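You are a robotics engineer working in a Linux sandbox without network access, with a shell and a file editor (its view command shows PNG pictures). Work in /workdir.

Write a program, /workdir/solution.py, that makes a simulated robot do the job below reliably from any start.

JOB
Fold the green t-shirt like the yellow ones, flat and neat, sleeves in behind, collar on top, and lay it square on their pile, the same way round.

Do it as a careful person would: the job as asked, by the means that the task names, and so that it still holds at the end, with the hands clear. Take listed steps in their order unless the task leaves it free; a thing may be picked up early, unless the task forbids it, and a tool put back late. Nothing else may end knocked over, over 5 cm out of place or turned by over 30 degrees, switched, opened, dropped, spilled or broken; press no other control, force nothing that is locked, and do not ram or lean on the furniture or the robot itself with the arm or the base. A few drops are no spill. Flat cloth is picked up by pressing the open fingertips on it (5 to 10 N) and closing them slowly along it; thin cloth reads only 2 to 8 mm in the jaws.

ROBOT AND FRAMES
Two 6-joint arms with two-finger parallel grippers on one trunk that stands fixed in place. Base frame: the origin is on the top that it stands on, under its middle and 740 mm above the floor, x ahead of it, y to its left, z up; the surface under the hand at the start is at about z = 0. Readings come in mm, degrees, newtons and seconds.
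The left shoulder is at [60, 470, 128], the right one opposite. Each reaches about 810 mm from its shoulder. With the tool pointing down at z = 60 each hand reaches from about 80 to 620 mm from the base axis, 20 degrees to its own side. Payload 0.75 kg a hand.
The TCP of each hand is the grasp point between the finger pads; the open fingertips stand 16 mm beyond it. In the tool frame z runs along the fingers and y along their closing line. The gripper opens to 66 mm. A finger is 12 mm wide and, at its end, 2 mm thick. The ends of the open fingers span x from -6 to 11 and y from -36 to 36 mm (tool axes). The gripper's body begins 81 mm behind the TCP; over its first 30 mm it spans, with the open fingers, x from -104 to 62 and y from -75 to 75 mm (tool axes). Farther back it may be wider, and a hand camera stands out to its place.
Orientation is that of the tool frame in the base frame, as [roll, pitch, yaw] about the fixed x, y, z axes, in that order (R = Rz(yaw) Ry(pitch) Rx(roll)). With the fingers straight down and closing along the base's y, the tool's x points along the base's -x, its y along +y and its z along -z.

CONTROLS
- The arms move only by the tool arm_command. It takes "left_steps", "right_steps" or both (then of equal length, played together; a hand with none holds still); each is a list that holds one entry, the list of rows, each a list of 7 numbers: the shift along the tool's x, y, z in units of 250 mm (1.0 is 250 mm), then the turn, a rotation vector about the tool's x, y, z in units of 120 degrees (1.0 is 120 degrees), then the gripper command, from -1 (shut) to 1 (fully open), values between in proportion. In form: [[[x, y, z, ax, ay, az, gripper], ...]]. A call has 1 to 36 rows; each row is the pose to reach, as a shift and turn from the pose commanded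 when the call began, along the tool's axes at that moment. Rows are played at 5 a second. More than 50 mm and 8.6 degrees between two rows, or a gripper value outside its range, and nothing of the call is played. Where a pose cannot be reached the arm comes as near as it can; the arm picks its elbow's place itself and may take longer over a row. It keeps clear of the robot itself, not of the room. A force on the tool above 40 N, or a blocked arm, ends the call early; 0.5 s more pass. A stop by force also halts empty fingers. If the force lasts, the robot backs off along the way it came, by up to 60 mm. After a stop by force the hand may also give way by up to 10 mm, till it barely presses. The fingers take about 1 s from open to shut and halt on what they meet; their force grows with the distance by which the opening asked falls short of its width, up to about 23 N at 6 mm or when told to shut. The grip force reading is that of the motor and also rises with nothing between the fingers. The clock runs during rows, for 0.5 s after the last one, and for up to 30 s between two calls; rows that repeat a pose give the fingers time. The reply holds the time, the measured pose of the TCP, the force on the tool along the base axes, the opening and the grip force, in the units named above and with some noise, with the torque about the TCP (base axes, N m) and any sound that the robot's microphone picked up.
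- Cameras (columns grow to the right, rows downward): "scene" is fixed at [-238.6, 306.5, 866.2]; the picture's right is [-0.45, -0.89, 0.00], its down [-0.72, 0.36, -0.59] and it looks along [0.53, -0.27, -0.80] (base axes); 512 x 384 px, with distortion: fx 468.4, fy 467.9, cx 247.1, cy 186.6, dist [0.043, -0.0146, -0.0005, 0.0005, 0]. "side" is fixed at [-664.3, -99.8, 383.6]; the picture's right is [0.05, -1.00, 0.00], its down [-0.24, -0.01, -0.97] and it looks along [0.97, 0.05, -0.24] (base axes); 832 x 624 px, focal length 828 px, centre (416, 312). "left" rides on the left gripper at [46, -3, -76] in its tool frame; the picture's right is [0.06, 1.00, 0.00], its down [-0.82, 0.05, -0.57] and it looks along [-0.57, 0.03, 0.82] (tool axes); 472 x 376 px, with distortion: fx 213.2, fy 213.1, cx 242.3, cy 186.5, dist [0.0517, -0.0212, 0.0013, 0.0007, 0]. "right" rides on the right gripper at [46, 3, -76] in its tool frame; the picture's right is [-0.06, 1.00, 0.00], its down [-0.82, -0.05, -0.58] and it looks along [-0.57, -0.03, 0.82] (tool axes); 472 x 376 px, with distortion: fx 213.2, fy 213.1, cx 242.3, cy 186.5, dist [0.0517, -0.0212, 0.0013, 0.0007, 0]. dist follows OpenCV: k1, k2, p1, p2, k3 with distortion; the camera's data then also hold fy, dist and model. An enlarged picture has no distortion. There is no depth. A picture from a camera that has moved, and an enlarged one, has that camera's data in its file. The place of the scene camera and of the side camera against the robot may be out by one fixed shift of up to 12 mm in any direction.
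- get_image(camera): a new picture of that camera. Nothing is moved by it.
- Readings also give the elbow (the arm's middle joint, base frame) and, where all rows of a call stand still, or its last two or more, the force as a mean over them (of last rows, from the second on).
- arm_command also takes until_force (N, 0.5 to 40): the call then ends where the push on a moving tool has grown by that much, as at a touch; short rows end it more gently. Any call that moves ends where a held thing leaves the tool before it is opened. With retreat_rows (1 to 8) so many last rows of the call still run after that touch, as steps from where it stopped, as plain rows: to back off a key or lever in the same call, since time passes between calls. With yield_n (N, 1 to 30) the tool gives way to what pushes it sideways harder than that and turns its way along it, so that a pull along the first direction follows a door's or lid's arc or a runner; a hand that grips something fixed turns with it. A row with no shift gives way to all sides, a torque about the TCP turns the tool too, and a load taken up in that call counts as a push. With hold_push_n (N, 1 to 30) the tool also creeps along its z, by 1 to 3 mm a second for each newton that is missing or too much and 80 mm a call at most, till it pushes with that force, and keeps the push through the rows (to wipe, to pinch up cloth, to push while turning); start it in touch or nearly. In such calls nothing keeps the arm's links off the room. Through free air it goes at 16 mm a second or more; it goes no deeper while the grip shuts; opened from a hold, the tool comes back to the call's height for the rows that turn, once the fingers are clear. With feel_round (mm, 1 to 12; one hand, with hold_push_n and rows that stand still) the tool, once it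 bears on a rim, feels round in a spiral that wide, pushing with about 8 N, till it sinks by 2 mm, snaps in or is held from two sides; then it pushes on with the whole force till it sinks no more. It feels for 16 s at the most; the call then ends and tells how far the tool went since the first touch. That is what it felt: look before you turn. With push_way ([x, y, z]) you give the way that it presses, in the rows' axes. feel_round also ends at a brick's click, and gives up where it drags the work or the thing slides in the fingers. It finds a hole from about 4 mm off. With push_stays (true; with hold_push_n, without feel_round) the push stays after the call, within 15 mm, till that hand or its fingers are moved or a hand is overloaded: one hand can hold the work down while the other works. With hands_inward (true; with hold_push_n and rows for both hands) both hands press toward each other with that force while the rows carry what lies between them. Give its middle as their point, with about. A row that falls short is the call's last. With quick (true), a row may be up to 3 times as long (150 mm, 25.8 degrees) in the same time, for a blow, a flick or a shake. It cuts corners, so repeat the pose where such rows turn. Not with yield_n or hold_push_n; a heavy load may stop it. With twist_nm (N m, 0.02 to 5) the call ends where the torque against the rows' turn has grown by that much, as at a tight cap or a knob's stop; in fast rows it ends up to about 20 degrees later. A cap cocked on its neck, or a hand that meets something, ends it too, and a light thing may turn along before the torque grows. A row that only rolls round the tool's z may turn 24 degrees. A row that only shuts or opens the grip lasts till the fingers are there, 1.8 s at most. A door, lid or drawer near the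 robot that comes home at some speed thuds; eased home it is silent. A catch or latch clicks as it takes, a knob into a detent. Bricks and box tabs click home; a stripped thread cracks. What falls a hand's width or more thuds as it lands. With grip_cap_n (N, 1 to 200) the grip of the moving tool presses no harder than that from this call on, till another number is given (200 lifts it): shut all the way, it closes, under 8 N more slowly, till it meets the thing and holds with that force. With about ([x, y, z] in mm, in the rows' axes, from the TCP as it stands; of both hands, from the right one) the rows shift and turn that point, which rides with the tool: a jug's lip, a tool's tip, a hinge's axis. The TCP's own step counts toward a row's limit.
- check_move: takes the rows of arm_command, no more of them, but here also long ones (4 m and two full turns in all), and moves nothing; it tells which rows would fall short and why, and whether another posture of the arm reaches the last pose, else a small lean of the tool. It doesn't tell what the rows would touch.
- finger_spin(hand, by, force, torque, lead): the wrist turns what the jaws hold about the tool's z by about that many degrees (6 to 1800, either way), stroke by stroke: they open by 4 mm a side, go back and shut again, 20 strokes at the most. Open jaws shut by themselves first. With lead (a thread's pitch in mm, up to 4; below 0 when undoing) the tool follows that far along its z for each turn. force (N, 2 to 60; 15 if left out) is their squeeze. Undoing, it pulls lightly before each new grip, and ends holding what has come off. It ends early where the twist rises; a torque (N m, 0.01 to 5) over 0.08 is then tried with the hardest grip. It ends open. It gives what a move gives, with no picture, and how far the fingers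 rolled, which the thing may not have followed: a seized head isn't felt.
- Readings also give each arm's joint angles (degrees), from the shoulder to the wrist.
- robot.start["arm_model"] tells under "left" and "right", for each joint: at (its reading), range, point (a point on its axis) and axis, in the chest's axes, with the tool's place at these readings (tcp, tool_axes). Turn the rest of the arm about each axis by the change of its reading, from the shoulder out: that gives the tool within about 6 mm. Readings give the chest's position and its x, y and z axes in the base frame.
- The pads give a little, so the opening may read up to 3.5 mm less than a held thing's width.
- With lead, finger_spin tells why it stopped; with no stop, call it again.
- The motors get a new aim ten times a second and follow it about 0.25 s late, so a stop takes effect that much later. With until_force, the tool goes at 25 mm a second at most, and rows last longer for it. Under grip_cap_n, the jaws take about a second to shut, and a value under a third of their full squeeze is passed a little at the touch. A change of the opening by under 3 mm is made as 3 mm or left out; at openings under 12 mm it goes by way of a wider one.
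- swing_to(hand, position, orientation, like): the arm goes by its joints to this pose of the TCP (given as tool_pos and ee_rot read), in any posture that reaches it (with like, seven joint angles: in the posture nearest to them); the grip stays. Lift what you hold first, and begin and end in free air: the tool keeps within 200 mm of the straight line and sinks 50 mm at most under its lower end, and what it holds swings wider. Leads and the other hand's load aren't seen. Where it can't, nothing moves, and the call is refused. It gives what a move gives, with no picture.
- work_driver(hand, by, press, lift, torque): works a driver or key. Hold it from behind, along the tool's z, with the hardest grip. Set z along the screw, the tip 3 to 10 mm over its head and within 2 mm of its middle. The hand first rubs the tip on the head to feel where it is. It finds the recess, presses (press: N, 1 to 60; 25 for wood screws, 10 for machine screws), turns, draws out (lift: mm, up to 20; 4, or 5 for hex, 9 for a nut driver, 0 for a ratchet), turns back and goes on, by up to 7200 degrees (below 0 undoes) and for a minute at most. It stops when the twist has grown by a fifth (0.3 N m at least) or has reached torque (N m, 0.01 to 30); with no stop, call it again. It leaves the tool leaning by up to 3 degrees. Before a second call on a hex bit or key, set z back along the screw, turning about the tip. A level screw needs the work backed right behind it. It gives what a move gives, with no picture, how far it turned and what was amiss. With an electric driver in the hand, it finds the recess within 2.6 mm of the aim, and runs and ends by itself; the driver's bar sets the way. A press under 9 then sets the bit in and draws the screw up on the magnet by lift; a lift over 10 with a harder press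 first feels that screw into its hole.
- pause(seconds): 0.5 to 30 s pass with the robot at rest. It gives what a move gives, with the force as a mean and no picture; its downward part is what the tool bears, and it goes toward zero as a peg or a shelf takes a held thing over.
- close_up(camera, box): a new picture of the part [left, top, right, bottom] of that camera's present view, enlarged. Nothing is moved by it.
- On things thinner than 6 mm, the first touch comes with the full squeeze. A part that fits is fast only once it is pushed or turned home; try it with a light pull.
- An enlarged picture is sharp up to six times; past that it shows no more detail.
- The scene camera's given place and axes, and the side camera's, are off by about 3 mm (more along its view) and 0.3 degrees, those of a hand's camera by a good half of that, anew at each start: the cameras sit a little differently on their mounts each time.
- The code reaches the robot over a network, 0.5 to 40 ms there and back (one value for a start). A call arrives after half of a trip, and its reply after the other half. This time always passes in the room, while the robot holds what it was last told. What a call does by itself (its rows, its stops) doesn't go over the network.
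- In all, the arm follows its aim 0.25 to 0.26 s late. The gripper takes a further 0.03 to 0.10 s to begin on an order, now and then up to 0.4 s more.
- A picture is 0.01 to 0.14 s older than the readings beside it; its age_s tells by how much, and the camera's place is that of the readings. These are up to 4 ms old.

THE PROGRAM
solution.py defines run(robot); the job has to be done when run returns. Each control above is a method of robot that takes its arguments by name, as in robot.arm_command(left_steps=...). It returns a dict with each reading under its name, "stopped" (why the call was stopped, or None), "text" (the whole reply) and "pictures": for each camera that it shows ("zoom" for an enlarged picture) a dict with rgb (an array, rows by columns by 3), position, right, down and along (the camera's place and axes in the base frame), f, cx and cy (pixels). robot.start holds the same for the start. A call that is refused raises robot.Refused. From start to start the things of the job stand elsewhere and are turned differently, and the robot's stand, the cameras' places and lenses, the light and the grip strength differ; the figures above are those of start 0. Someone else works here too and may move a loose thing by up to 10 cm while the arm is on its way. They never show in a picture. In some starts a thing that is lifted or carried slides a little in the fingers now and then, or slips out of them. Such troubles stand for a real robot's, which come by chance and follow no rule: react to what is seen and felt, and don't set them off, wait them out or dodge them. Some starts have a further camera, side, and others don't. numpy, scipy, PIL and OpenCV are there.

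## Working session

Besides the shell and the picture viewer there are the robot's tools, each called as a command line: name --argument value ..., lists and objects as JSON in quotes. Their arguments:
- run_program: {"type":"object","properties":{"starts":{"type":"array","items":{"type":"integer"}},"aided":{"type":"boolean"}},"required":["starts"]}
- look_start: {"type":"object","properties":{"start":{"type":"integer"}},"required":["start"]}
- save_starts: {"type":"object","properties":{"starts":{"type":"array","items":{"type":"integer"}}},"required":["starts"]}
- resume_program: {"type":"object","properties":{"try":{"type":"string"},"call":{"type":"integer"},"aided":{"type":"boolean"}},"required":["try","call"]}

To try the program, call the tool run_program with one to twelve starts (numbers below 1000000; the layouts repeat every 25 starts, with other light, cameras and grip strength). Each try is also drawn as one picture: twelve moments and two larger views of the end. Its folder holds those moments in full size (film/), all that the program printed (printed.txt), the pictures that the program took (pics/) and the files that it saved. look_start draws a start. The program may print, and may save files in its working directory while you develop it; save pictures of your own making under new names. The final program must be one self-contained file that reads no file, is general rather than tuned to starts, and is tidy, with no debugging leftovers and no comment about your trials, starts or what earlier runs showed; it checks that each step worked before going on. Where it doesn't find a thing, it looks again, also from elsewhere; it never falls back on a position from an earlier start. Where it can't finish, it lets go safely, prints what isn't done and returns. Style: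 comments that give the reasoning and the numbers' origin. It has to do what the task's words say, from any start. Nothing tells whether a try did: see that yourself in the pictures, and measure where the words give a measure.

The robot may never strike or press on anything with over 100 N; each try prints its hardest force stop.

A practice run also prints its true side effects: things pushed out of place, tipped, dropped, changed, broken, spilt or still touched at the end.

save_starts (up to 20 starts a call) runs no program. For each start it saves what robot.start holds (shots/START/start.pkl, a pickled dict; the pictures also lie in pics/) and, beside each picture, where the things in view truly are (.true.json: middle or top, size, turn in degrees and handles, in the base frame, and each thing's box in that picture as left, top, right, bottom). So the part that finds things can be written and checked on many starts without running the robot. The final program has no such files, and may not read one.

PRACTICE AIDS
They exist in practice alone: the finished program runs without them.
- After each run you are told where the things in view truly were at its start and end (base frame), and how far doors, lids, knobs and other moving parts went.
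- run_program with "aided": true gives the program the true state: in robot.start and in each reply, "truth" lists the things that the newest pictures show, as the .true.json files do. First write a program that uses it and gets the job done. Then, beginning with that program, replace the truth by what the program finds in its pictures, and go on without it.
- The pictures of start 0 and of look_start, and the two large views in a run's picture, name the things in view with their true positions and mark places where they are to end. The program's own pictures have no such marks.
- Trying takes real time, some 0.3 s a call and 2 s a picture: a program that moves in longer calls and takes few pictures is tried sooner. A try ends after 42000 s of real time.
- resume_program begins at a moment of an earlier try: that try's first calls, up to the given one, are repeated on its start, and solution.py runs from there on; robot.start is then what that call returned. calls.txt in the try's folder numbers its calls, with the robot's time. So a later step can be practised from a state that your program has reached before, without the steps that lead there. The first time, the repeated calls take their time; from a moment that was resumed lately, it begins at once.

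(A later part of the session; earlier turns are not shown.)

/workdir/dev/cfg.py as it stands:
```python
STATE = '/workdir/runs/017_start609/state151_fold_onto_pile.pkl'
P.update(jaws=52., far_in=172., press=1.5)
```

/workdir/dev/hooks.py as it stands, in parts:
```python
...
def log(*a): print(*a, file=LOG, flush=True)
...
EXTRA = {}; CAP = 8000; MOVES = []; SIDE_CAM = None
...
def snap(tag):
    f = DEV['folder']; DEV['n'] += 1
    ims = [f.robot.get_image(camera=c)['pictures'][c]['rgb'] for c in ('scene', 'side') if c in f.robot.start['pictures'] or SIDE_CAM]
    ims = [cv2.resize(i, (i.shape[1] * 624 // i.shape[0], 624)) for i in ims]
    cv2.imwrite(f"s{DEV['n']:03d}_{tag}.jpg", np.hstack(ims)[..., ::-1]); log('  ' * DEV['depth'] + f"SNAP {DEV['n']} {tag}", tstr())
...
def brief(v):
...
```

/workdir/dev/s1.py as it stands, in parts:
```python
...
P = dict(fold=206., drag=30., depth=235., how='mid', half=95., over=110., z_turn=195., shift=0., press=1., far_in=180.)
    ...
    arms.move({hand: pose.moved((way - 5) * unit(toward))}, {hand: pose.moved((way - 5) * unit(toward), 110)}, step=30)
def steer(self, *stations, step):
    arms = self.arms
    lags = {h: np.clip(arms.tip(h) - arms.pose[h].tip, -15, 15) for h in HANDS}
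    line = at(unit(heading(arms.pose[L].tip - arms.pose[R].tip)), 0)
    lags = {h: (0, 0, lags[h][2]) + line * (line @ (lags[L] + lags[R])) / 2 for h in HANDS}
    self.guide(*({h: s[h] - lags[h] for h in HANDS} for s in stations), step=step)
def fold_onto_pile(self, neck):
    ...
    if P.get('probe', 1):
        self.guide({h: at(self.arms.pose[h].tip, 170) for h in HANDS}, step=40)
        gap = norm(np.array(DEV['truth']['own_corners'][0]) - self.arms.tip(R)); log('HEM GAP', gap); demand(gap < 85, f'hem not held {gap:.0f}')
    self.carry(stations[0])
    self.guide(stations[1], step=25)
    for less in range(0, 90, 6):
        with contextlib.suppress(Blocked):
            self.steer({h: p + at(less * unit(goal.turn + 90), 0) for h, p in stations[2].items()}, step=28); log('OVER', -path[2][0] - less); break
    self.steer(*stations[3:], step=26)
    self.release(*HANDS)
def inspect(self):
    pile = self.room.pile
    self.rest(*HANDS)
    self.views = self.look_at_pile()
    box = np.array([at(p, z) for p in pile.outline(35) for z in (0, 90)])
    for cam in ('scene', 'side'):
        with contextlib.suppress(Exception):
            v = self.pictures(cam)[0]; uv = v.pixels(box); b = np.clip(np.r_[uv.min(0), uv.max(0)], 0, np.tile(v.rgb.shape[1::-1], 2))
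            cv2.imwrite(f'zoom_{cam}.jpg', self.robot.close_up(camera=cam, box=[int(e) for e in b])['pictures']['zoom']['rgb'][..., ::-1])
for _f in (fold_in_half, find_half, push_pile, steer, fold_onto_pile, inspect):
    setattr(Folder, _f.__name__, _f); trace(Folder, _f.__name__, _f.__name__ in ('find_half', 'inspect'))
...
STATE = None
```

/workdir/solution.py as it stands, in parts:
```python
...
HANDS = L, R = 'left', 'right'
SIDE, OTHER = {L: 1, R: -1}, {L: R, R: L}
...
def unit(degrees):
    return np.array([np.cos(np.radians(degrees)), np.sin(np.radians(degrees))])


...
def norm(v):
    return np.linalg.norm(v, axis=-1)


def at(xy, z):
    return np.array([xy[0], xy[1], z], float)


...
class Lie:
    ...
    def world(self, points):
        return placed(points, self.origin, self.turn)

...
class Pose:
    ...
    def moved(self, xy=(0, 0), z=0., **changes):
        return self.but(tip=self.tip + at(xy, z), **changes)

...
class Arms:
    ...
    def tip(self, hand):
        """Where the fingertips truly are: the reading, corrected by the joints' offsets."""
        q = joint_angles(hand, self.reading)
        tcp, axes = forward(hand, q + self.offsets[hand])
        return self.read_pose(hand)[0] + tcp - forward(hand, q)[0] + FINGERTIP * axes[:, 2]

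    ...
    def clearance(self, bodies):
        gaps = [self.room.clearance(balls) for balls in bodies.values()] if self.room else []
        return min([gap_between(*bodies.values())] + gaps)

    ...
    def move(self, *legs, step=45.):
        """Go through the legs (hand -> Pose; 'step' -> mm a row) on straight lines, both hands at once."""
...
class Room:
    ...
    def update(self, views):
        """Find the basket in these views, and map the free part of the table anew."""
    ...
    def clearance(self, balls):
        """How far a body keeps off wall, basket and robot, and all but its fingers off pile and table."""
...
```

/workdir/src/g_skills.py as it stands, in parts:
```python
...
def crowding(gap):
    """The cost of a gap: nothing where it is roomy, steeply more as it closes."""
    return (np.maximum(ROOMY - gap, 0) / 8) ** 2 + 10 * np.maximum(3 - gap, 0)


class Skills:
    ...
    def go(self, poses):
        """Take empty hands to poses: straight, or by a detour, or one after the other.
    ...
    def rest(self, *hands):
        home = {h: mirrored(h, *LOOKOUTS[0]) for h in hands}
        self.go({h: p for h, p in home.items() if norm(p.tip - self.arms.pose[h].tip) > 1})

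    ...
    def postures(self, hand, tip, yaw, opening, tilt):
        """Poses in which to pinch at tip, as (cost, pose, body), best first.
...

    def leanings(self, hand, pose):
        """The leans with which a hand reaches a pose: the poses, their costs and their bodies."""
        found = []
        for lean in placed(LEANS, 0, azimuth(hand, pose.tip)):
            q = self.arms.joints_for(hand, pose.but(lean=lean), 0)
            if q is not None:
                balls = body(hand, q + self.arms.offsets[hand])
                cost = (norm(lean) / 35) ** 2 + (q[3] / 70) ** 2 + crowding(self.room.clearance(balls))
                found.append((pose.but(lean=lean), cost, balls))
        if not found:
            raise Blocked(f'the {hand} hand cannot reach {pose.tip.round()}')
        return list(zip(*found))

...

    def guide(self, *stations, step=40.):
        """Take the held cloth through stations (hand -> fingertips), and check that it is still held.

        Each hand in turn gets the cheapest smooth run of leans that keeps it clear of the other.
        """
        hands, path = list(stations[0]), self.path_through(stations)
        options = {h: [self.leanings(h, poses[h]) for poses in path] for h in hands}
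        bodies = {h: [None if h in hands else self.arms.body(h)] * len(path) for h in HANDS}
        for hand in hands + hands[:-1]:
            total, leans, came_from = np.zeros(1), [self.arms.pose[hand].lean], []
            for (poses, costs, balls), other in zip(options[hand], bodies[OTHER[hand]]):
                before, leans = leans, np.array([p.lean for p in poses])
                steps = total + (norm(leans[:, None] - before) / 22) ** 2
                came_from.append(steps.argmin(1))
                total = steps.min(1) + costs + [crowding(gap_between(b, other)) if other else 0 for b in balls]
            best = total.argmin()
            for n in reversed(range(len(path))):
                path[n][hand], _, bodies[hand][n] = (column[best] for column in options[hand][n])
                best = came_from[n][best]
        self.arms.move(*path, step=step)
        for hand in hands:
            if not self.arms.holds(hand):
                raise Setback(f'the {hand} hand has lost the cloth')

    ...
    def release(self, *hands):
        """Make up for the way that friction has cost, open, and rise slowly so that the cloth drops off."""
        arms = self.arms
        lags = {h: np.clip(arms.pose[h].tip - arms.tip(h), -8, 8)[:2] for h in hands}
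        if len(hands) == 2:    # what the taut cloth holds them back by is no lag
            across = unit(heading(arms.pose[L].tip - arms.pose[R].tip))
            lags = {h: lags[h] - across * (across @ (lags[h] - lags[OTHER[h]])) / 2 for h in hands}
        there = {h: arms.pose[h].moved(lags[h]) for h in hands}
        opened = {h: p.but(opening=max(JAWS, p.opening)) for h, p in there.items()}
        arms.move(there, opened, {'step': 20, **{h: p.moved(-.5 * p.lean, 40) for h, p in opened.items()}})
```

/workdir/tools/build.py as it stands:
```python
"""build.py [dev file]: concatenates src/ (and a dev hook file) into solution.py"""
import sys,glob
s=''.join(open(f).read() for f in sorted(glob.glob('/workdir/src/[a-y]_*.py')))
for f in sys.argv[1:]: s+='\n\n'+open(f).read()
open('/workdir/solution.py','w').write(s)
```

View /workdir/view/sheet.jpg

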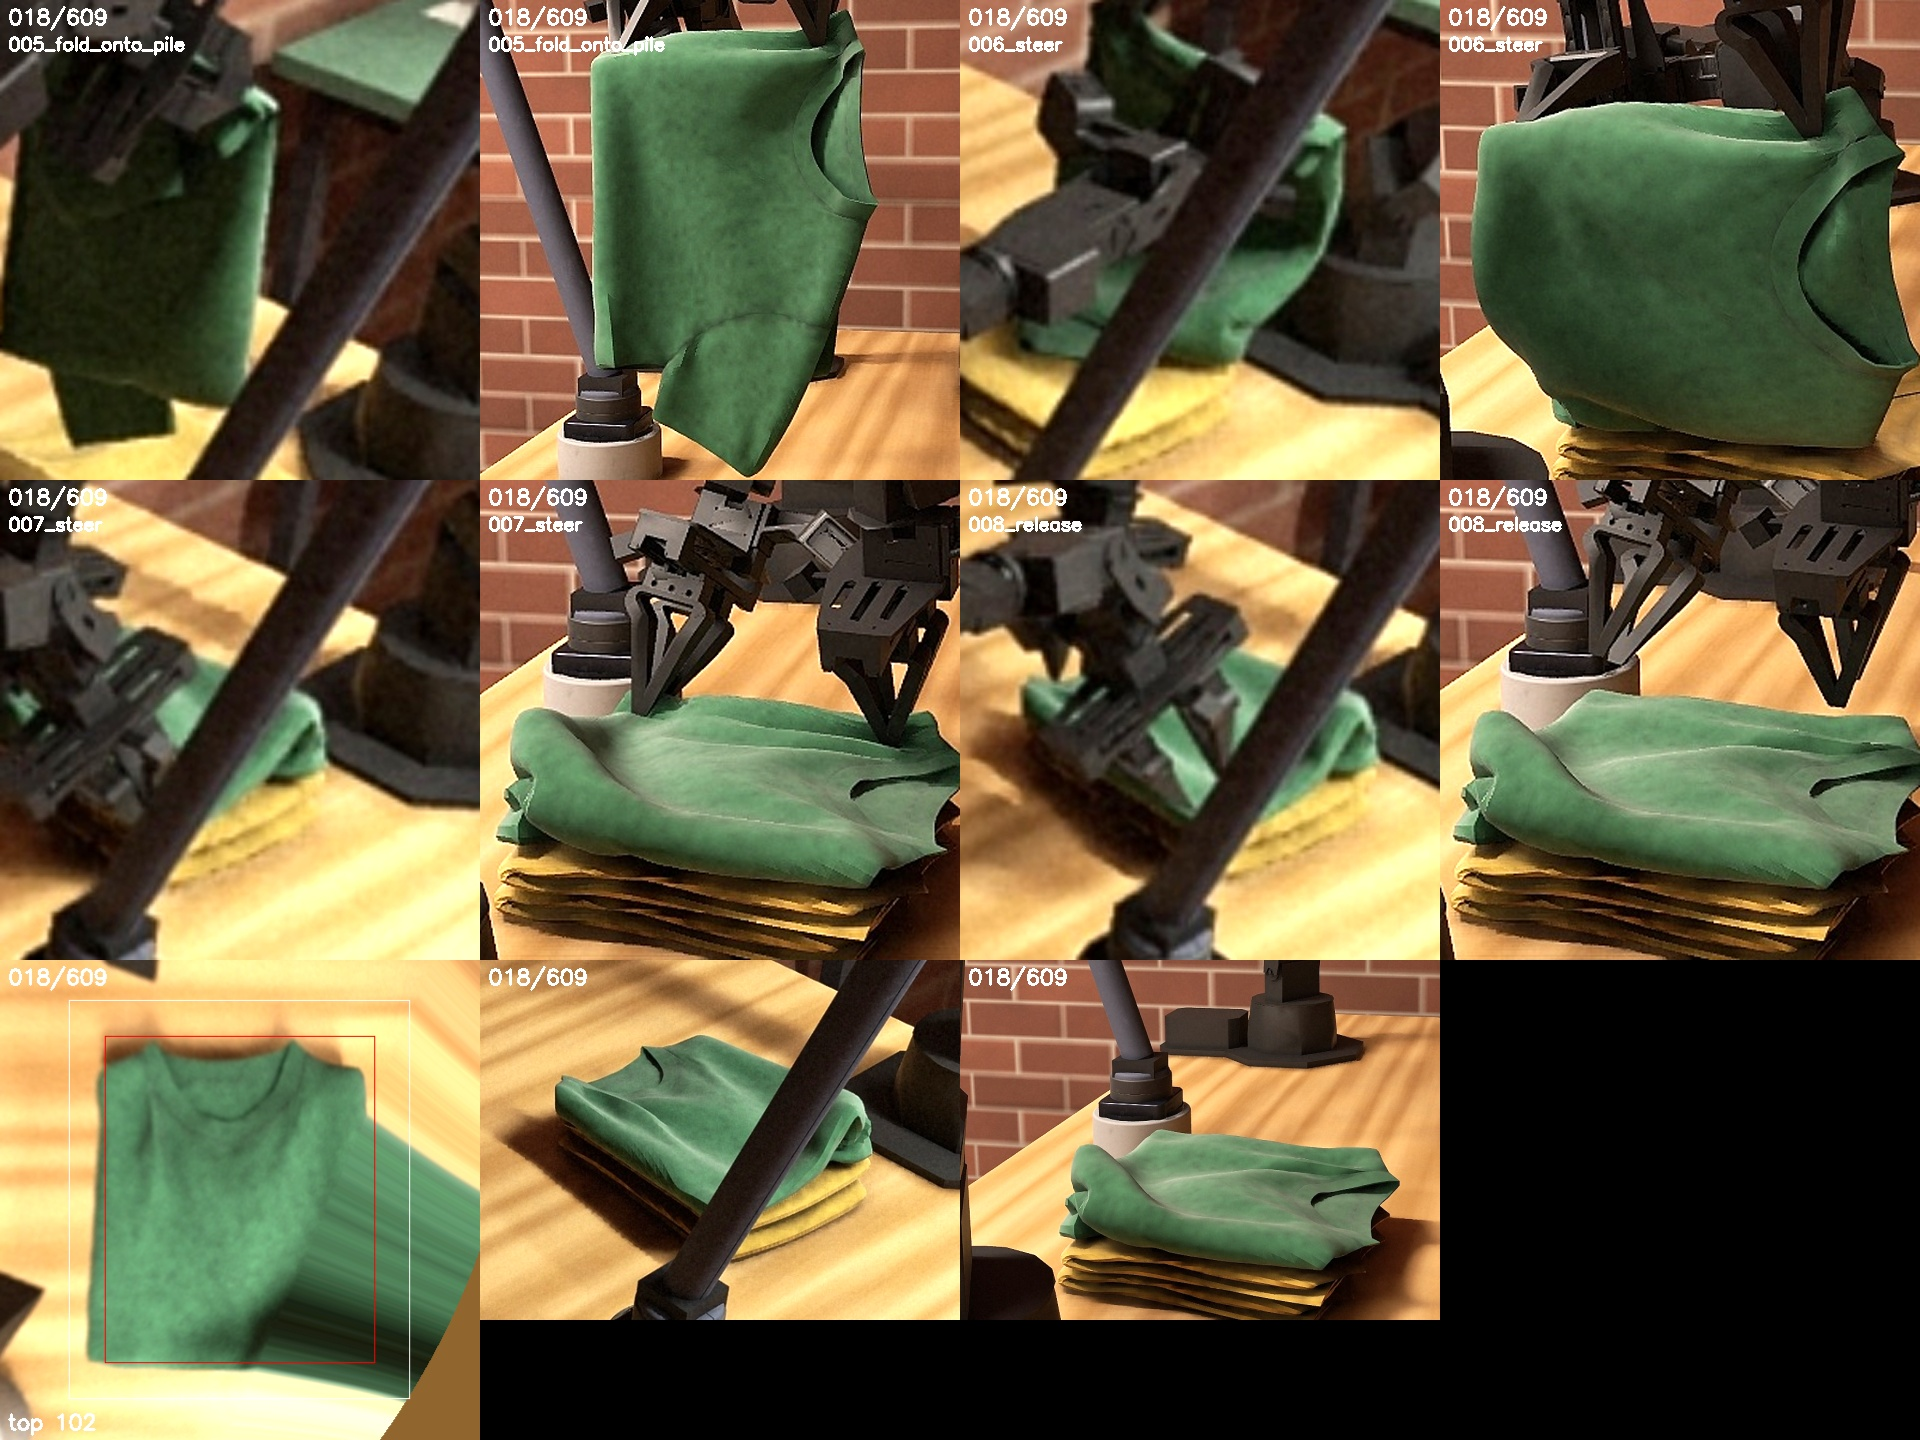

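```bash
cd /workdir && python3 - <<'E'
import re
p='src/g_skills.py'; s=open(p).read()
s=s.replace('''    def leanings(self, hand, pose):
        """The leans with which a hand reaches a pose: the poses, their costs and their bodies."""''','''    def leanings(self, hand, pose, wish):
        """The leans with which a hand reaches a pose: the poses, their costs and their bodies."""''')
s=s.replace("cost = (norm(lean) / 35) ** 2 + (q[3] / 70) ** 2 + crowding(self.room.clearance(balls))",
"cost = (norm(lean - wish) / (20 if any(wish) else 35)) ** 2 + (q[3] / 70) ** 2\n                cost += crowding(self.room.clearance(balls))")
s=s.replace("def guide(self, *stations, step=40.):","def guide(self, *stations, step=40., lean=(0, 0)):")
s=s.replace("self.leanings(h, poses[h]) for poses in path","self.leanings(h, poses[h], lean) for poses in path")
s=s.replace("{h: p.moved(-.5 * p.lean, 40) for h, p in opened.items()}})","{h: p.moved(-.7 * p.lean, 40) for h, p in opened.items()}})")
open(p,'w').write(s)
p='dev/s1.py'; s=open(p).read()
s=s.replace("def steer(self, *stations, step):","def steer(self, *stations, step, lean=(0, 0)):").replace("for s in stations), step=step)","for s in stations), step=step, lean=lean)")
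s=s.replace("self.steer(*stations[3:], step=26)\n    self.release(*HANDS)","""self.steer(*stations[3:], step=26, lean=P.get('lean', 0) * unit(goal.turn - 90))
    self.release(*HANDS)
    for a, b in P.get('pats', []): self.pat(R, goal.world((a, b)))""")
s=s.replace("def inspect(self):","""def pat(self, hand, xy):
    arms, top = self.arms, self.room.pile.top
    self.rest(OTHER[hand])
    pose = self.postures(hand, at(xy, top + 20), self.room.pile.heading + P.get('pat_yaw', 0), P.get('pat_open', 4.), 0)[0][1]
    self.go({hand: pose.moved(z=65)})
    EXTRA['until_force'] = 12
    with contextlib.suppress(Setback): arms.move({hand: pose.moved(z=-10)}, step=12)
    del EXTRA['until_force']
    snap('pat'); log('PAT', brief(pose), arms.tip(hand))
    arms.move({hand: pose.moved(z=75)}, step=30)
    snap('patted')
def inspect(self):""").replace("steer, fold_onto_pile, inspect)","steer, fold_onto_pile, pat, inspect)")
open(p,'w').write(s)
open('dev/cfg.py','w').write('''STATE = '/workdir/runs/017_start609/state151_fold_onto_pile.pkl'
P.update(jaws=52., far_in=172., press=1.5, half=100., probe=0, lean=45., lay=[(100, 405), (72, 362), (-115, 200), (-75, 172), (10, 78), (76, 26)], pats=[(-90, -72), (-50, -75)])
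''')
E
python3 tools/build.py dev/hooks.py dev/s1.py dev/cfg.py && python3 -c "import ast;ast.parse(open('solution.py').read())"; sed -n 1,200p tools/sim.py
```

```text
"""Cheap stand-in world (one-layer cloth, no self-contact, ideal arms) for logic tests: sim.py START [seed]"""
import sys, os, pickle, time, importlib.util, shutil, numpy as np, cv2
sys.path.insert(0,'/workdir/tools')
from truth import truth
from scipy.spatial import Delaunay
from scipy import sparse
from scipy.spatial.transform import Rotation as Rot
S=int(sys.argv[1]); SEED=int(sys.argv[2]) if len(sys.argv)>2 else 0
d=f'/tmp/sim/{SEED}_start{S}'; shutil.rmtree(d,ignore_errors=True); os.makedirs(d); os.chdir(d)
sp=importlib.util.spec_from_file_location('sol','/workdir/solution.py');M=importlib.util.module_from_spec(sp);sp.loader.exec_module(M)
M.calibrate=lambda views,wall:({v.camera:np.zeros(12 if v.camera in M.HANDS else 6) for v in views},999)
rng=np.random.default_rng(SEED+S*100); T=truth(S); TP=T.get('pile') or dict(centre=[58,-198],yaw=-68)
PC,PH=np.array(TP['centre'][:2],float),TP['yaw']+90; BK=np.array(T['basket']['centre'][:2]); FARX=BK[0]+180; MU=float(os.environ.get('MU',.5))
class Cloth:
    def __init__(s):
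        H=np.array([M.HEM,M.ARMPIT,M.CUFF,M.SLEEVE,M.SEAM,M.COLLAR_TIP,M.NAPE]); out=np.vstack([H,(H*[1,-1])[::-1]]); rim=M.along(np.vstack([out,out[:1]]),19); c=np.float32(out)
        g=np.array([(i*16.5,(j+.5*(i%2))*19) for i in range(32) for j in range(-16,17)]); g=g[[cv2.pointPolygonTest(c,tuple(map(float,p)),True)>9 for p in g]]
        P=s.P=np.vstack([rim,g]); t=Delaunay(P).simplices; ar=lambda t:((P[t[:,1]]-P[t[:,0]])*(P[t[:,2]]-P[t[:,0]])[:,::-1]*[1,-1]).sum(1)/2
        t=t[[cv2.pointPolygonTest(c,tuple(map(float,p)),True)>1 for p in P[t].mean(1)]]; s.tri=t; A=abs(ar(t)); n=len(P); E={}
        for k,(a,b,c_) in enumerate(t):
            for i,j,o in((a,b,c_),(b,c_,a),(c_,a,b)): E.setdefault((min(i,j),max(i,j)),[]).append((o,k))
        e=np.array(list(E)); s.D=sparse.csr_matrix((np.tile([1.,-1],len(e)),(np.repeat(np.arange(len(e)),2),e.ravel())),(len(e),n)); s.DT=s.D.T.tocsr(); s.L=np.linalg.norm(s.D@P,axis=1)
        K=sparse.lil_matrix((n,n))
        for (i,j),os_ in E.items():
            if len(os_)==2:
                idx=[i,j,os_[0][0],os_[1][0]]; w=np.linalg.svd(np.c_[P[idx],np.ones(4)].T)[2][-1]; w=w/abs(w[2])*s.L[0]/(2*A[os_[0][1]]/np.linalg.norm(P[i]-P[j]))/s.L[0]
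                K[np.ix_(idx,idx)]+=np.outer(w,w)*((P[i]-P[j])**2).sum()/(A[os_[0][1]]+A[os_[1][1]])*2
        s.K=K.tocsr()*9810*14**3*(A.sum()/n)**-1    # per unit node mass; bending length 20 mm
        s.k=2.2e6; s.x=np.c_[P,np.full(n,2.)]; s.v=0*s.x; s.pins={}; s.calm=0
        s.corner=[int(np.linalg.norm(P-p,axis=1).argmin()) for p in(M.HEM,M.HEM*[1,-1],M.SLEEVE*[1,-1],M.SLEEVE,M.NAPE)]
    def ground(s):
        q=M.placed(s.x[:,:2]-PC,0,-PH); inside=np.minimum(110-abs(q[:,0]),90-abs(q[:,1])); return 2+np.clip(inside*2+20,0,38)
    def run(s,T,a,b):
        if not s.pins and s.calm>2: return
        dt=4e-4; n=int(T/dt); x,v=s.x,s.v; x0=x.copy()
        P=[(i,a[h][0]+loc@a[h][1].T,b[h][0]+loc@b[h][1].T) for h,(i,loc) in s.pins.items()]
        for k in range(n):
            if k%10==0: g=s.ground()
            dd=s.D@x; l=np.sqrt(np.einsum('ij,ij->i',dd,dd))+1e-6; w=s.k*(s.L/l-1); w[w>0]*=.3
            f=s.DT@(dd*w[:,None]-(s.D@v)*100)-s.K@x; f[:,2]-=9810; v+=dt*f; v*=1-dt*3
            push=np.clip((g-x[:,2])/dt,None,150)-v[:,2]; c=push>0
            if c.any():
                vt=v[c,:2]; sp=np.sqrt((vt*vt).sum(1))+1e-9; v[c,:2]=vt*np.maximum(1-MU*push[c]/sp,0)[:,None]; v[c,2]+=push[c]
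            for i,p,q in P: v[i]=(p+(q-p)*(k+1)/n-x[i])/dt*.2
            x+=dt*v
        s.calm=s.calm+1 if abs(x-x0).max()<.5 and not s.pins else 0
class Refused(Exception): pass
class Robot:
    Refused=Refused
    def __init__(s):
        s.st=pickle.load(open(f'/workdir/shots/{S}/start.pkl','rb')); s.t=0; s.w={h:66. for h in M.HANDS}; s.c=c=Cloth(); s.frames=[]
        s.pose={h:(np.array(s.st[h+'_tool_pos']),Rot.from_euler('xyz',s.st[h+'_ee_rot'],degrees=True).as_matrix()) for h in M.HANDS}
        s.mount={h:(s.pose[h][1].T@(s.st['pictures'][h]['position']-s.pose[h][0]),s.pose[h][1].T@np.array([s.st['pictures'][h][k] for k in('right','down','along')]).T) for h in M.HANDS}
        if os.environ.get('KIN') or os.environ.get('FLAT'): c.x[:,:2]+=1000; s.start=s.reading(); s.start['pictures']={k:s.picture(k) for k in('scene','left','right')}; return
        c.x[:,:2]=M.placed((c.P-[220,0])*[1,rng.choice([-1,1])],[1000,1000],rng.uniform(0,360)); i=int(np.linalg.norm(c.P-[rng.uniform(150,260),rng.uniform(-70,70)],axis=1).argmin()); c.pins['x']=([i],np.zeros((1,3))); p=c.x[i].copy(); I=np.eye(3)
        for dz,tt in((420,1.5),(0,1),(-380,1.5)): q=p+[0,0,dz]; c.run(tt,{'x':(p,I)},{'x':(q,I)}); p=q
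        c.pins={}; c.x[:,:2]+=T['green']['centre'][:2]-c.x[:,:2].mean(0); c.run(.3,0,0)
        s.start=s.reading(); s.start['pictures']={k:s.picture(k) for k in('scene','left','right')}
    def reading(s):
        r=dict(time=s.t,stopped=None,text=''); x=s.c.x
        for h in M.HANDS:
            p,R=s.pose[h]; q=M.inverse(h,p,R); q[[0,3,5]]*=-M.SIDE[h]
            r.update({h+'_tool_pos':p.copy(),h+'_ee_rot':Rot.from_matrix(R).as_euler('xyz',degrees=True),h+'_gripper_width':3. if h in s.c.pins else round(s.w[h]),h+'_grip_force':0,h+'_ft_force':[0,0,0],h+'_joint angles':[q[0],q[1],0,*q[2:]]})
        r['truth']=[dict(name='green',centre=x.mean(0),own_corners=x[s.c.corner[:4]].copy(),neck=x[s.c.corner[4]].copy(),top_z=round(x[:,2].max()))]
        return r
    def arm_command(s,**k):
        hs=[h for h in M.HANDS if h+'_steps' in k]; n=len(k[hs[0]+'_steps'][0]); assert 1<=n<=36; p0=dict(s.pose); s.cmd=getattr(s,'cmd',dict(s.pose)); p0=dict(s.cmd)
        for i in range(n):
            a=dict(s.pose); T=.2
            for h in hs:
                r=np.array(k[h+'_steps'][0][i]); p=p0[h][0]+p0[h][1]@r[:3]*250; R=p0[h][1]@Rot.from_rotvec(r[3:6]*120,degrees=True).as_matrix()
                assert np.linalg.norm(p-s.cmd[h][0])<=50 and np.degrees(Rot.from_matrix(R@s.cmd[h][1].T).magnitude())<=8.6 and abs(r[6])<=1
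                s.cmd[h]=(p,R); tip=p+16*R[:,2]; s.pose[h]=(p+[0,0,max(0,3-tip[2])],R); w=(r[6]+1)*33
                if w!=s.w[h] and np.linalg.norm(p-a[h][0])<9: T=.6
                if w==0 and s.w[h]>0:
                    dist=np.linalg.norm((s.c.x-tip)*[1,1,.4],axis=1); idx=np.argsort(dist)[:4]; idx=idx[dist[idx]<15]
                    if len(idx): s.c.pins[h]=(idx,(s.c.x[idx]-s.pose[h][0])@R*[.7,.5,0]+[0,0,14])
                if w>0: s.c.pins.pop(h,None)
                s.w[h]=w
            s.c.run(T,a,s.pose); s.t+=T
        s.c.run(.5,s.pose,s.pose); s.t+=.5
        if s.c.calm<3: s.frames.append(s.top())
        return s.reading()
    def picture(s,cam):
        pic=dict(s.st['pictures'][cam])
        if cam in M.HANDS:
            p,R=s.pose[cam]; A=R@s.mount[cam][1]; pic.update(position=p+R@s.mount[cam][0],right=A[:,0],down=A[:,1],along=A[:,2])
        v=M.View(cam,pic,s.reading()); H,W=pic['rgb'].shape[:2]
        if not hasattr(s,'rays'): s.rays={}
        if cam not in s.rays: s.rays[cam]=v.rays(np.mgrid[:H,:W][::-1].reshape(2,-1).T)
        ray=s.rays[cam]@v.axes.T; hit=lambda z:np.where(ray[:,2:]<-1e-3,v.pos[:2]+ray[:,:2]*((z-v.pos[2])/np.minimum(ray[:,2:],-1e-3)),9999)
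        im=np.tile(np.uint8([140,80,60]),(H*W,1)); t=hit(0); im[(t[:,0]<FARX)&(t[:,0]>FARX-770)&(abs(t[:,1])<620)]=(215,160,90)
        for z in(20,45,70): im[(abs(hit(z)-BK)<[120,155]).all(1)]=(200,185,165)
        for z in(10,25,38): q=M.placed(hit(z)-PC,0,-PH); on=(abs(q)<[110,90]).all(1); im[on]=(215,182,80)
        im[on&(abs(np.hypot(q[:,0]-100,q[:,1])-52)<6)]=(180,143,60); im=im.reshape(H,W,3)
        uv=v.pixels(s.c.x)[s.c.tri]
        for tr in uv[(uv>-999).all((1,2))]: cv2.fillConvexPoly(im,np.int32(tr*16),(60,125,75),shift=4)
        im[cv2.erode(1-v.clear,np.ones((9,9),np.uint8))>0]=25; pic['rgb']=im; return pic
    def get_image(s,camera): r=s.reading(); r['pictures']={camera:s.picture(camera)}; return r
    def close_up(s,camera,box): r=s.reading(); r['pictures']={'zoom':s.picture(camera)}; return r
    def top(s):
        im=np.full((400,400,3),60,np.uint8); px=lambda p:np.int32((np.array([480,730])-np.asarray(p)[...,1::-1])/2.3)
        cv2.line(im,tuple(px([FARX,500])),tuple(px([FARX,-500])),(0,0,200)); cv2.circle(im,tuple(px([0,0])),20,(0,0,0),-1)
        cv2.fillPoly(im,[px(M.placed([[110,90],[-110,90],[-110,-90],[110,-90]],PC,PH))],(60,180,200)); cv2.rectangle(im,tuple(px(BK-[120,155])),tuple(px(BK+[120,155])),(200,200,200),-1)
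        X=s.c.x[s.c.tri]; nz=np.cross(X[:,1]-X[:,0],X[:,2]-X[:,0]); nz=nz[:,2]/(np.linalg.norm(nz,axis=1)+1e-9); cnt=np.zeros((400,400),np.uint8)
        for k in np.argsort(X[...,2].mean(1)): z=X[k,:,2].mean(); cv2.fillConvexPoly(im,px(X[k]),(int(60+z*.35),int(110+60*abs(nz[k])),20) if nz[k]>0 else (int(60+z*.35),int(110+60*abs(nz[k])),140))
        for i,k in enumerate(s.c.corner): cv2.putText(im,'HHSSn'[i],tuple(px(s.c.x[k])+[-4,4]),0,.4,(255,255,255))
        for h in M.HANDS:
            q=M.inverse(h,*s.pose[h])
            for c_,r in zip(*M.body(h,q)): cv2.circle(im,tuple(px(c_)),int(r/2.3),(0,0,0),1)
        cv2.putText(im,f'{s.t:.0f} '+'/'.join(getattr(M,'STACK',[])[-2:]),(3,392),0,.42,(255,255,255)); return im
r=Robot(); t=time.time(); M.LOOP=24
class Done(Exception): pass
def planned(f,fn):
    place=f.room.place; got=[]
    def spy(*a): got.append(place(*a)); raise Done
    M.save_state=lambda *a:0; f.room.place=spy
    try: fn()
    except Done: pass
    del f.room.place; return got[0]
def put(lie,P): r.c.x[:,:2]=lie.world(P); r.c.x[:,2]=2; r.c.v*=0; r.c.pins={}
if os.environ.get('KIN'):
    # kinematics only: the cloth jumps to the ideal state after each step
    r.c.run=lambda *a:0; M.ATTEMPTS=1
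    def reflect(P,a,b):
        n=M.unit(M.heading(b-a)+90); d=(P-a)@n; return P-2*np.minimum(d,0)[:,None]*n
    def after(name,fn):
        old=getattr(M.Folder,name)
        def new(f,*a): out=old(f,*a); pins=r.c.pins; fn(f,out); r.c.pins=pins; return out
        setattr(M.Folder,name,new)
    q=M.placed(r.c.P-M.SLEEVE,0,-M.heading(M.HEM*[1,-1]-M.SLEEVE)); c3=np.array(T['green']['own_corners'][3][:2]); cc=np.array(T['green']['centre'][:2])
    put(M.Lie(c3,M.heading(cc-c3)),np.c_[np.minimum(q[:,0],215-.25*abs(q[:,1])),q[:,1]*.3])
    after('trail',lambda f,lie:put(lie,np.c_[(510-q[:,0])*.4,q[:,1]*.2]))
    LAST={}; place=M.Room.place
    def spy(*a): LAST['lie']=place(*a); return LAST['lie']
    M.Room.place=spy
    def diag(f,_):
        LAST['d']=LAST.get('d',0)+1
        if LAST['d']>=2: return put(LAST['lie'],np.c_[-abs(r.c.P[:,0]-305),r.c.P[:,1]]@np.eye(2))
        P=reflect(r.c.P,M.SLEEVE*[1,-1],M.HEM); P=M.placed(P-M.HEM,0,90-M.heading(M.SLEEVE*[1,-1]-M.HEM))+(0,-255); put(LAST['lie'],P*[-1,1-2*(SEED%2)])
    after('lay_doubled',diag)
    after('lay_flat',lambda f,lie:put(lie,r.c.P))
    after('swap_hands',lambda f,h:0)
    old_strip=M.Folder.find_strip; B=np.where(abs(r.c.P[:,1])>94,np.sign(r.c.P[:,1])*(188-abs(r.c.P[:,1])),r.c.P[:,1]); A=r.c.P[:,0]
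    def find_strip(f,*a):
        T=M.TUCK; k=M.STACK[-1]
        put(LAST['lie'],np.c_[A if k=='fold_sides' else abs(A-T)+T-15 if k=='tuck_hem' else abs(A-203)+35,B]); return old_strip(f,*a)
    M.Folder.find_strip=find_strip
    if hasattr(M.Folder,'find_half'):
        old_half=M.Folder.find_half
        def find_half(f,*a):
            put(LAST['lie'],np.c_[abs(A-206)+206,r.c.P[:,1]]); return old_half(f,*a)
        M.Folder.find_half=find_half
        old_push=M.Folder.push_pile
        def push(f,h,way):
            old_push(f,h,way); PC[:]+=way*M.unit(PH-90*M.SIDE[h])
        M.Folder.push_pile=push
    N=[int(os.environ.get('BACK',0))]
    def collar(f,*a):
        N[0]-=1; return None if N[0]>=0 else 0.
    M.Folder.find_collar=collar
    old_rel=M.Skills.release
    def rel(f,*h):
        old_rel(f,*h)
        if M.STACK and M.STACK[-1]=='swap_hands':
            qq=M.placed(r.c.P-M.SLEEVE,0,-M.heading(M.HEM*[1,-1]-M.SLEEVE)); put(LAST['lie'],np.c_[10-qq[:,0]*.45,qq[:,1]*.3])
    M.Skills.release=rel
try: M.run(r)
finally:
    from montage import montage
    F=[f for i,f in enumerate(r.frames)]
    F=F or [r.top()]
    cv2.imwrite('film.png',montage(F,10,(200,200)) if len(F)>30 else montage(F,6,(330,330))); pickle.dump(F,open('frames.pkl','wb'))
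    q=M.placed(r.c.x[:,:2]-PC,0,-PH); print(S,SEED,'robot s',round(r.t),'real',round(time.time()-t),'extent on pile',q.min(0).round(),q.max(0).round(),'neck',q[r.c.corner[4]].round(),'hems',q[r.c.corner[:2]].round().tolist())
```

```bash
cd /workdir && cat > tools/chk.sh <<'E'
#!/bin/bash
# kinematic check of the current experiment (without the saved state), then build it
cd /workdir; grep -v '^STATE' dev/cfg.py > /tmp/cfg_nostate.py
python3 tools/build.py dev/hooks.py dev/s1.py /tmp/cfg_nostate.py && KIN=1 python3 tools/sim.py ${1:-9} 1 2>&1 | tail -5
grep -E 'SETBACK|FAILED|OVER|PAT|POSES' /tmp/sim/1_start${1:-9}/log.txt | tail -${2:-9} | cut -c1-220
python3 tools/build.py dev/hooks.py dev/s1.py dev/cfg.py
E
chmod +x tools/chk.sh; tools/chk.sh
```

```text
9 1 robot s 184 real 39 extent on pile [-114.  103.] [296. 445.] neck [163. 202.] hems [[276.0, 278.0], [18.0, 103.0]]
    POSES {left:P([  78. -161.  399.],y-4,l[  2. -60.]),right:P([ 247. -173.  399.],y-4,l[ 8. 13.])} TIPS [  78. -161.  399.] [ 247. -173.  399.]
      SETBACK the left hand cannot reach [  65. -348.  237.]
      SETBACK the left hand cannot reach [  65. -342.  237.]
      POSES {left:P([  65. -336.  237.],y-4,l[  1. -90.]),right:P([ 235. -348.  237.],y-4,l[12.  9.])} TIPS [  65. -336.  237.] [ 235. -348.  237.]
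OVER 103
      POSES {left:P([  78. -157.   63.],y-4,l[  1. -30.]),right:P([ 248. -169.   63.],y-4,l[-16. -25.])} TIPS [  78. -157.   63.] [ 248. -169.   63.]
    POSES {left:P([  78. -136.  103.],y-4,l[  1. -30.]),right:P([ 259. -151.  103.],y-4,l[-16. -25.])} TIPS [  78. -136.  103.] [ 259. -151.  103.]
PAT P([  75. -305.   57.],y-4,l[0. 0.]) [  75. -305.   47.]
PAT P([ 115. -311.   57.],y-4,l[0. 0.]) [ 115. -311.   47.]
```

```bash
cd /workdir && sed -i 's/lean=45\./lean=60./' dev/cfg.py && tools/chk.sh 9 5
```

```text
9 1 robot s 185 real 39 extent on pile [-114.  103.] [296. 445.] neck [163. 202.] hems [[276.0, 278.0], [18.0, 103.0]]
OVER 103
      POSES {left:P([  78. -157.   63.],y-4,l[  1. -30.]),right:P([ 248. -169.   63.],y-4,l[-24. -38.])} TIPS [  78. -157.   63.] [ 248. -169.   63.]
    POSES {left:P([  78. -136.  103.],y-4,l[  1. -30.]),right:P([ 264. -143.  103.],y-4,l[-24. -38.])} TIPS [  78. -136.  103.] [ 264. -143.  103.]
PAT P([  75. -305.   57.],y-4,l[0. 0.]) [  75. -305.   47.]
PAT P([ 115. -311.   57.],y-4,l[0. 0.]) [ 115. -311.   47.]
```

resume_program --try "017_start609" --call 151 --aided true

```text
start 609: the program ran to its end; ended at 251 s after 57 calls; force stops 0; side effects: none; picture: runs/019_start609/film.png
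truly, at the start (base frame, mm): green t-shirt middle [164.0, 206.0, 22.0], its own corners (two of the hem, then the upper outer ends) [[165.0, 150.0, 3.0], [160.0, 212.0, 2.0], [234.0, 211.0, 1.0], [41.0, 211.0, 2.0]], the middle of its top edge [150.0, 262.0, 2.0], 22% lying open; shallow washing basket middle [450.0, 520.0, 35.0], turned -90.0 degrees; folded yellow t-shirt middle [166.0, -239.0, 31.0], turned -94.0 degrees; folded yellow t-shirt middle [164.0, -239.0, 10.0], turned -97.0 degrees
truly, at the end (base frame, mm): green t-shirt middle [149.0, -241.0, 54.0], its own corners (two of the hem, then the upper outer ends) [[256.0, -192.0, 45.0], [223.0, -245.0, 43.0], [161.0, -201.0, 43.0], [178.0, -272.0, 55.0]], the middle of its top edge [266.0, -251.0, 43.0], 29% lying open; folded yellow t-shirt middle [166.0, -239.0, 31.0], turned -94.0 degrees; shallow washing basket middle [450.0, 520.0, 35.0], turned -90.0 degrees; folded yellow t-shirt middle [164.0, -239.0, 10.0], turned -97.0 degrees
```

```bash
cd /workdir; cat > tools/last.sh <<'E'
#!/bin/bash
# last.sh [n snapshots]: short log and sheet of the newest resume
cd /workdir; d=$(ls -d runs/* | tail -1); r=$(basename $d | sed 's/_start/\//')
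grep -E '#|SETBACK|FAILED|OVER|PAT|POSES|SNAP|END|HELD' $d/log.txt | cut -c1-235 | tail -${2:-30}
python3 tools/result.py 4 $r:$(ls $d/s0*.jpg | grep -v _end | sed 's/.*\/s0*\([0-9]*\)_.*/\1'${3:-}'/' | tail -${1:-4} | paste -sd,)
E
chmod +x tools/last.sh; tools/last.sh 7 45 s
```

```text
    #158 t=196.9 rows 11 real 11 l [303. 208. 136.] w 64.5 g 0.0 Fz 2 r [423.  -5. 144.] w 66.0 g 0.2 Fz -2 
HELD {False: np.float64(213.0), 'crease': np.float64(199.0), True: np.float64(372.0)} Lie([119. 305.],-58.7,m2.4)
HELD {False: np.float64(213.0), 'crease': np.float64(199.0), True: np.float64(371.0)} Lie([119. 305.],-58.7,m2.4)
      #161 t=199.6 rows 4 real 37 l [315. 177.  32.] w 51.2 g 0.1 Fz 4 r [407.  30.  33.] w 52.5 g 0.1 Fz 3 
      #162 t=201.2 rows 3 real 40 l [314. 175.  21.] w 51.2 g 0.0 Fz 13 r [406.  32.  24.] w 51.7 g 0.6 Fz 16 
      #163 t=205.3 rows 6 real 103 l [308. 181.  40.] w 6.0 g 18.8 Fz -5 r [399.  32.  44.] w 6.0 g 18.6 Fz -0 
      SNAP 1 nip corners [[419, 23, 9], [192, -86, 2], [119, -38, 1], [464, 126, 4]] neck [351, -32, 2] open 0.48 top 45.0
      POSES {left:P([311. 174.  38.],y-59,l[ 10. -17.]),right:P([392.  42.  36.],y121,l[-10.  17.])} TIPS [310. 180.  26.] [394.  39.  28.]
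      #166 t=210.1 rows 20 real 107 l [  71. -122.  437.] w 5.7 g 18.1 Fz -7 r [ 244. -146.  448.] w 6.0 g 18.3 Fz 8 
      SNAP 3 carry corners [[273, -137, 415], [239, -132, 176], [181, -169, 111], [197, -123, 313]] neck [278, -160, 356] open 0.1 top 455.0
      POSES {left:P([  71. -131.  440.],y-5,l[  1. -60.]),right:P([ 240. -145.  440.],y175,l[-1. 30.])} TIPS [  74. -132.  428.] [ 244. -137.  434.]
    #169 t=211.3 rows 3 real 31 l [  69. -149.  401.] w 5.7 g 17.4 Fz 4 r [ 241. -170.  406.] w 6.0 g 18.6 Fz 7 
    SNAP 4 fold_onto_pile corners [[270, -166, 372], [228, -161, 134], [171, -198, 72], [190, -153, 271]] neck [274, -188, 315] open 0.1 top 413.0
    POSES {left:P([  68. -159.  397.],y-5,l[  1. -60.]),right:P([ 238. -173.  397.],y175,l[ 0. 15.])} TIPS [  73. -160.  392.] [ 241. -166.  391.]
      SETBACK the left hand cannot reach [  50. -345.  240.]
      SETBACK the left hand cannot reach [  51. -339.  240.]
      #172 t=214.2 rows 10 real 76 l [  43. -318.  222.] w 5.5 g 17.1 Fz -1 r [ 217. -347.  258.] w 6.0 g 18.4 Fz 4 
      SNAP 5 steer corners [[250, -347, 227], [226, -249, 48], [161, -201, 48], [184, -330, 115]] neck [261, -359, 170] open 0.18 top 266.0
      POSES {left:P([  51. -334.  240.],y-5,l[ -1. -90.]),right:P([ 221. -347.  241.],y175,l[ 6. 14.])} TIPS [  57. -334.  221.] [ 220. -347.  241.]
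OVER 103
      #175 t=218.1 rows 16 real 125 l [  72. -145.   64.] w 5.5 g 17.3 Fz 1 r [ 245. -165.   74.] w 6.0 g 18.5 Fz 1 
      SNAP 6 steer corners [[255, -191, 47], [223, -245, 43], [161, -201, 42], [179, -271, 56]] neck [264, -249, 43] open 0.28 top 92.0
      POSES {left:P([  66. -155.   76.],y-5,l[-22. -39.]),right:P([ 236. -169.   61.],y175,l[-39. -22.])} TIPS [  71. -154.   58.] [ 235. -172.   61.]
    #178 t=220.1 rows 5 real 48 l [  82. -120.   95.] w 30.4 g 0.0 Fz -1 r [ 271. -144.  112.] w 29.9 g 0.0 Fz -1 
    SNAP 7 release corners [[256, -192, 45], [223, -245, 43], [161, -201, 42], [179, -271, 56]] neck [265, -249, 43] open 0.29 top 90.0
    POSES {left:P([  79. -129.  116.],y-5,l[-22. -39.]),right:P([ 261. -149.  101.],y175,l[-39. -22.])} TIPS [  80. -129.   89.] [ 260. -150.   99.]
    #181 t=223.7 rows 15 real 8 l [383. 298. 346.] w 65.8 g 0.1 Fz -7 
    #182 t=226.0 rows 9 real 7 r [  70. -305.  133.] w 4.7 g 0.0 Fz 2 
    #183 t=229.9 rows 7 real 83 r [  71. -304.   66.] w 3.9 g 0.0 Fz 6 stopped in row 7 (right hand): the force on the tool changed by as much as was asked; the commanded pose now lies on the row's line, as far along as the tool got
    SNAP 8 pat corners [[256, -192, 45], [223, -245, 43], [161, -201, 43], [178, -272, 56]] neck [265, -249, 43] open 0.29 top 72.0
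PAT P([  71. -304.   55.],y175,l[0. 0.]) [  74. -303.   50.]
    #186 t=231.1 rows 3 real 32 r [  69. -307.  140.] w 3.9 g 0.0 Fz -5 
    SNAP 9 patted corners [[256, -192, 45], [223, -245, 43], [161, -201, 43], [179, -271, 56]] neck [265, -249, 43] open 0.29 top 78.0
    #189 t=237.0 rows 26 real 16 r [ 107. -310.  138.] w 3.9 g 0.1 Fz 2 
    #190 t=240.7 rows 7 real 81 r [ 108. -310.   66.] w 3.9 g 0.1 Fz 10 
    SNAP 10 pat corners [[256, -192, 45], [223, -245, 43], [161, -201, 43], [178, -272, 55]] neck [266, -250, 43] open 0.29 top 79.0
PAT P([ 111. -310.   55.],y-5,l[0. 0.]) [ 111. -310.   49.]
    #193 t=241.8 rows 3 real 47 r [ 106. -314.  141.] w 3.9 g 0.1 Fz -3 
    SNAP 11 patted corners [[256, -192, 45], [223, -245, 43], [161, -201, 43], [178, -272, 55]] neck [266, -251, 43] open 0.29 top 78.0
  #196 t=245.4 rows 15 real 20 r [ 377. -297.  342.] w 65.8 g 0.1 Fz -6 
    #197 t=247.6 rows 8 real 8 r [ 131. -299.  318.] w 65.8 g 0.1 Fz 3 
    #199 t=249.1 rows 5 real 5 r [ 168. -214.  316.] w 65.8 g 0.0 Fz -4 
    #201 t=251.2 rows 8 real 5 r [ 379. -296.  345.] w 65.8 g 0.0 Fz -7 
SNAP 13 end corners [[256, -192, 45], [223, -245, 43], [161, -201, 43], [178, -272, 55]] neck [266, -251, 43] open 0.29 top 78.0
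END 251.2 967.5058686733246 {'name': 'green t-shirt', 'centre': [149.0, -241.0, 54.0], 'corners': [[254.0, -340.0, 49.0], [261.0, -154.0, 58.0], [61.0, -141.0, 60.0], [75.0, -332.0, 64.0]], 'top_z': 78.0, 'own_corners': [[256.0, -192.0
```

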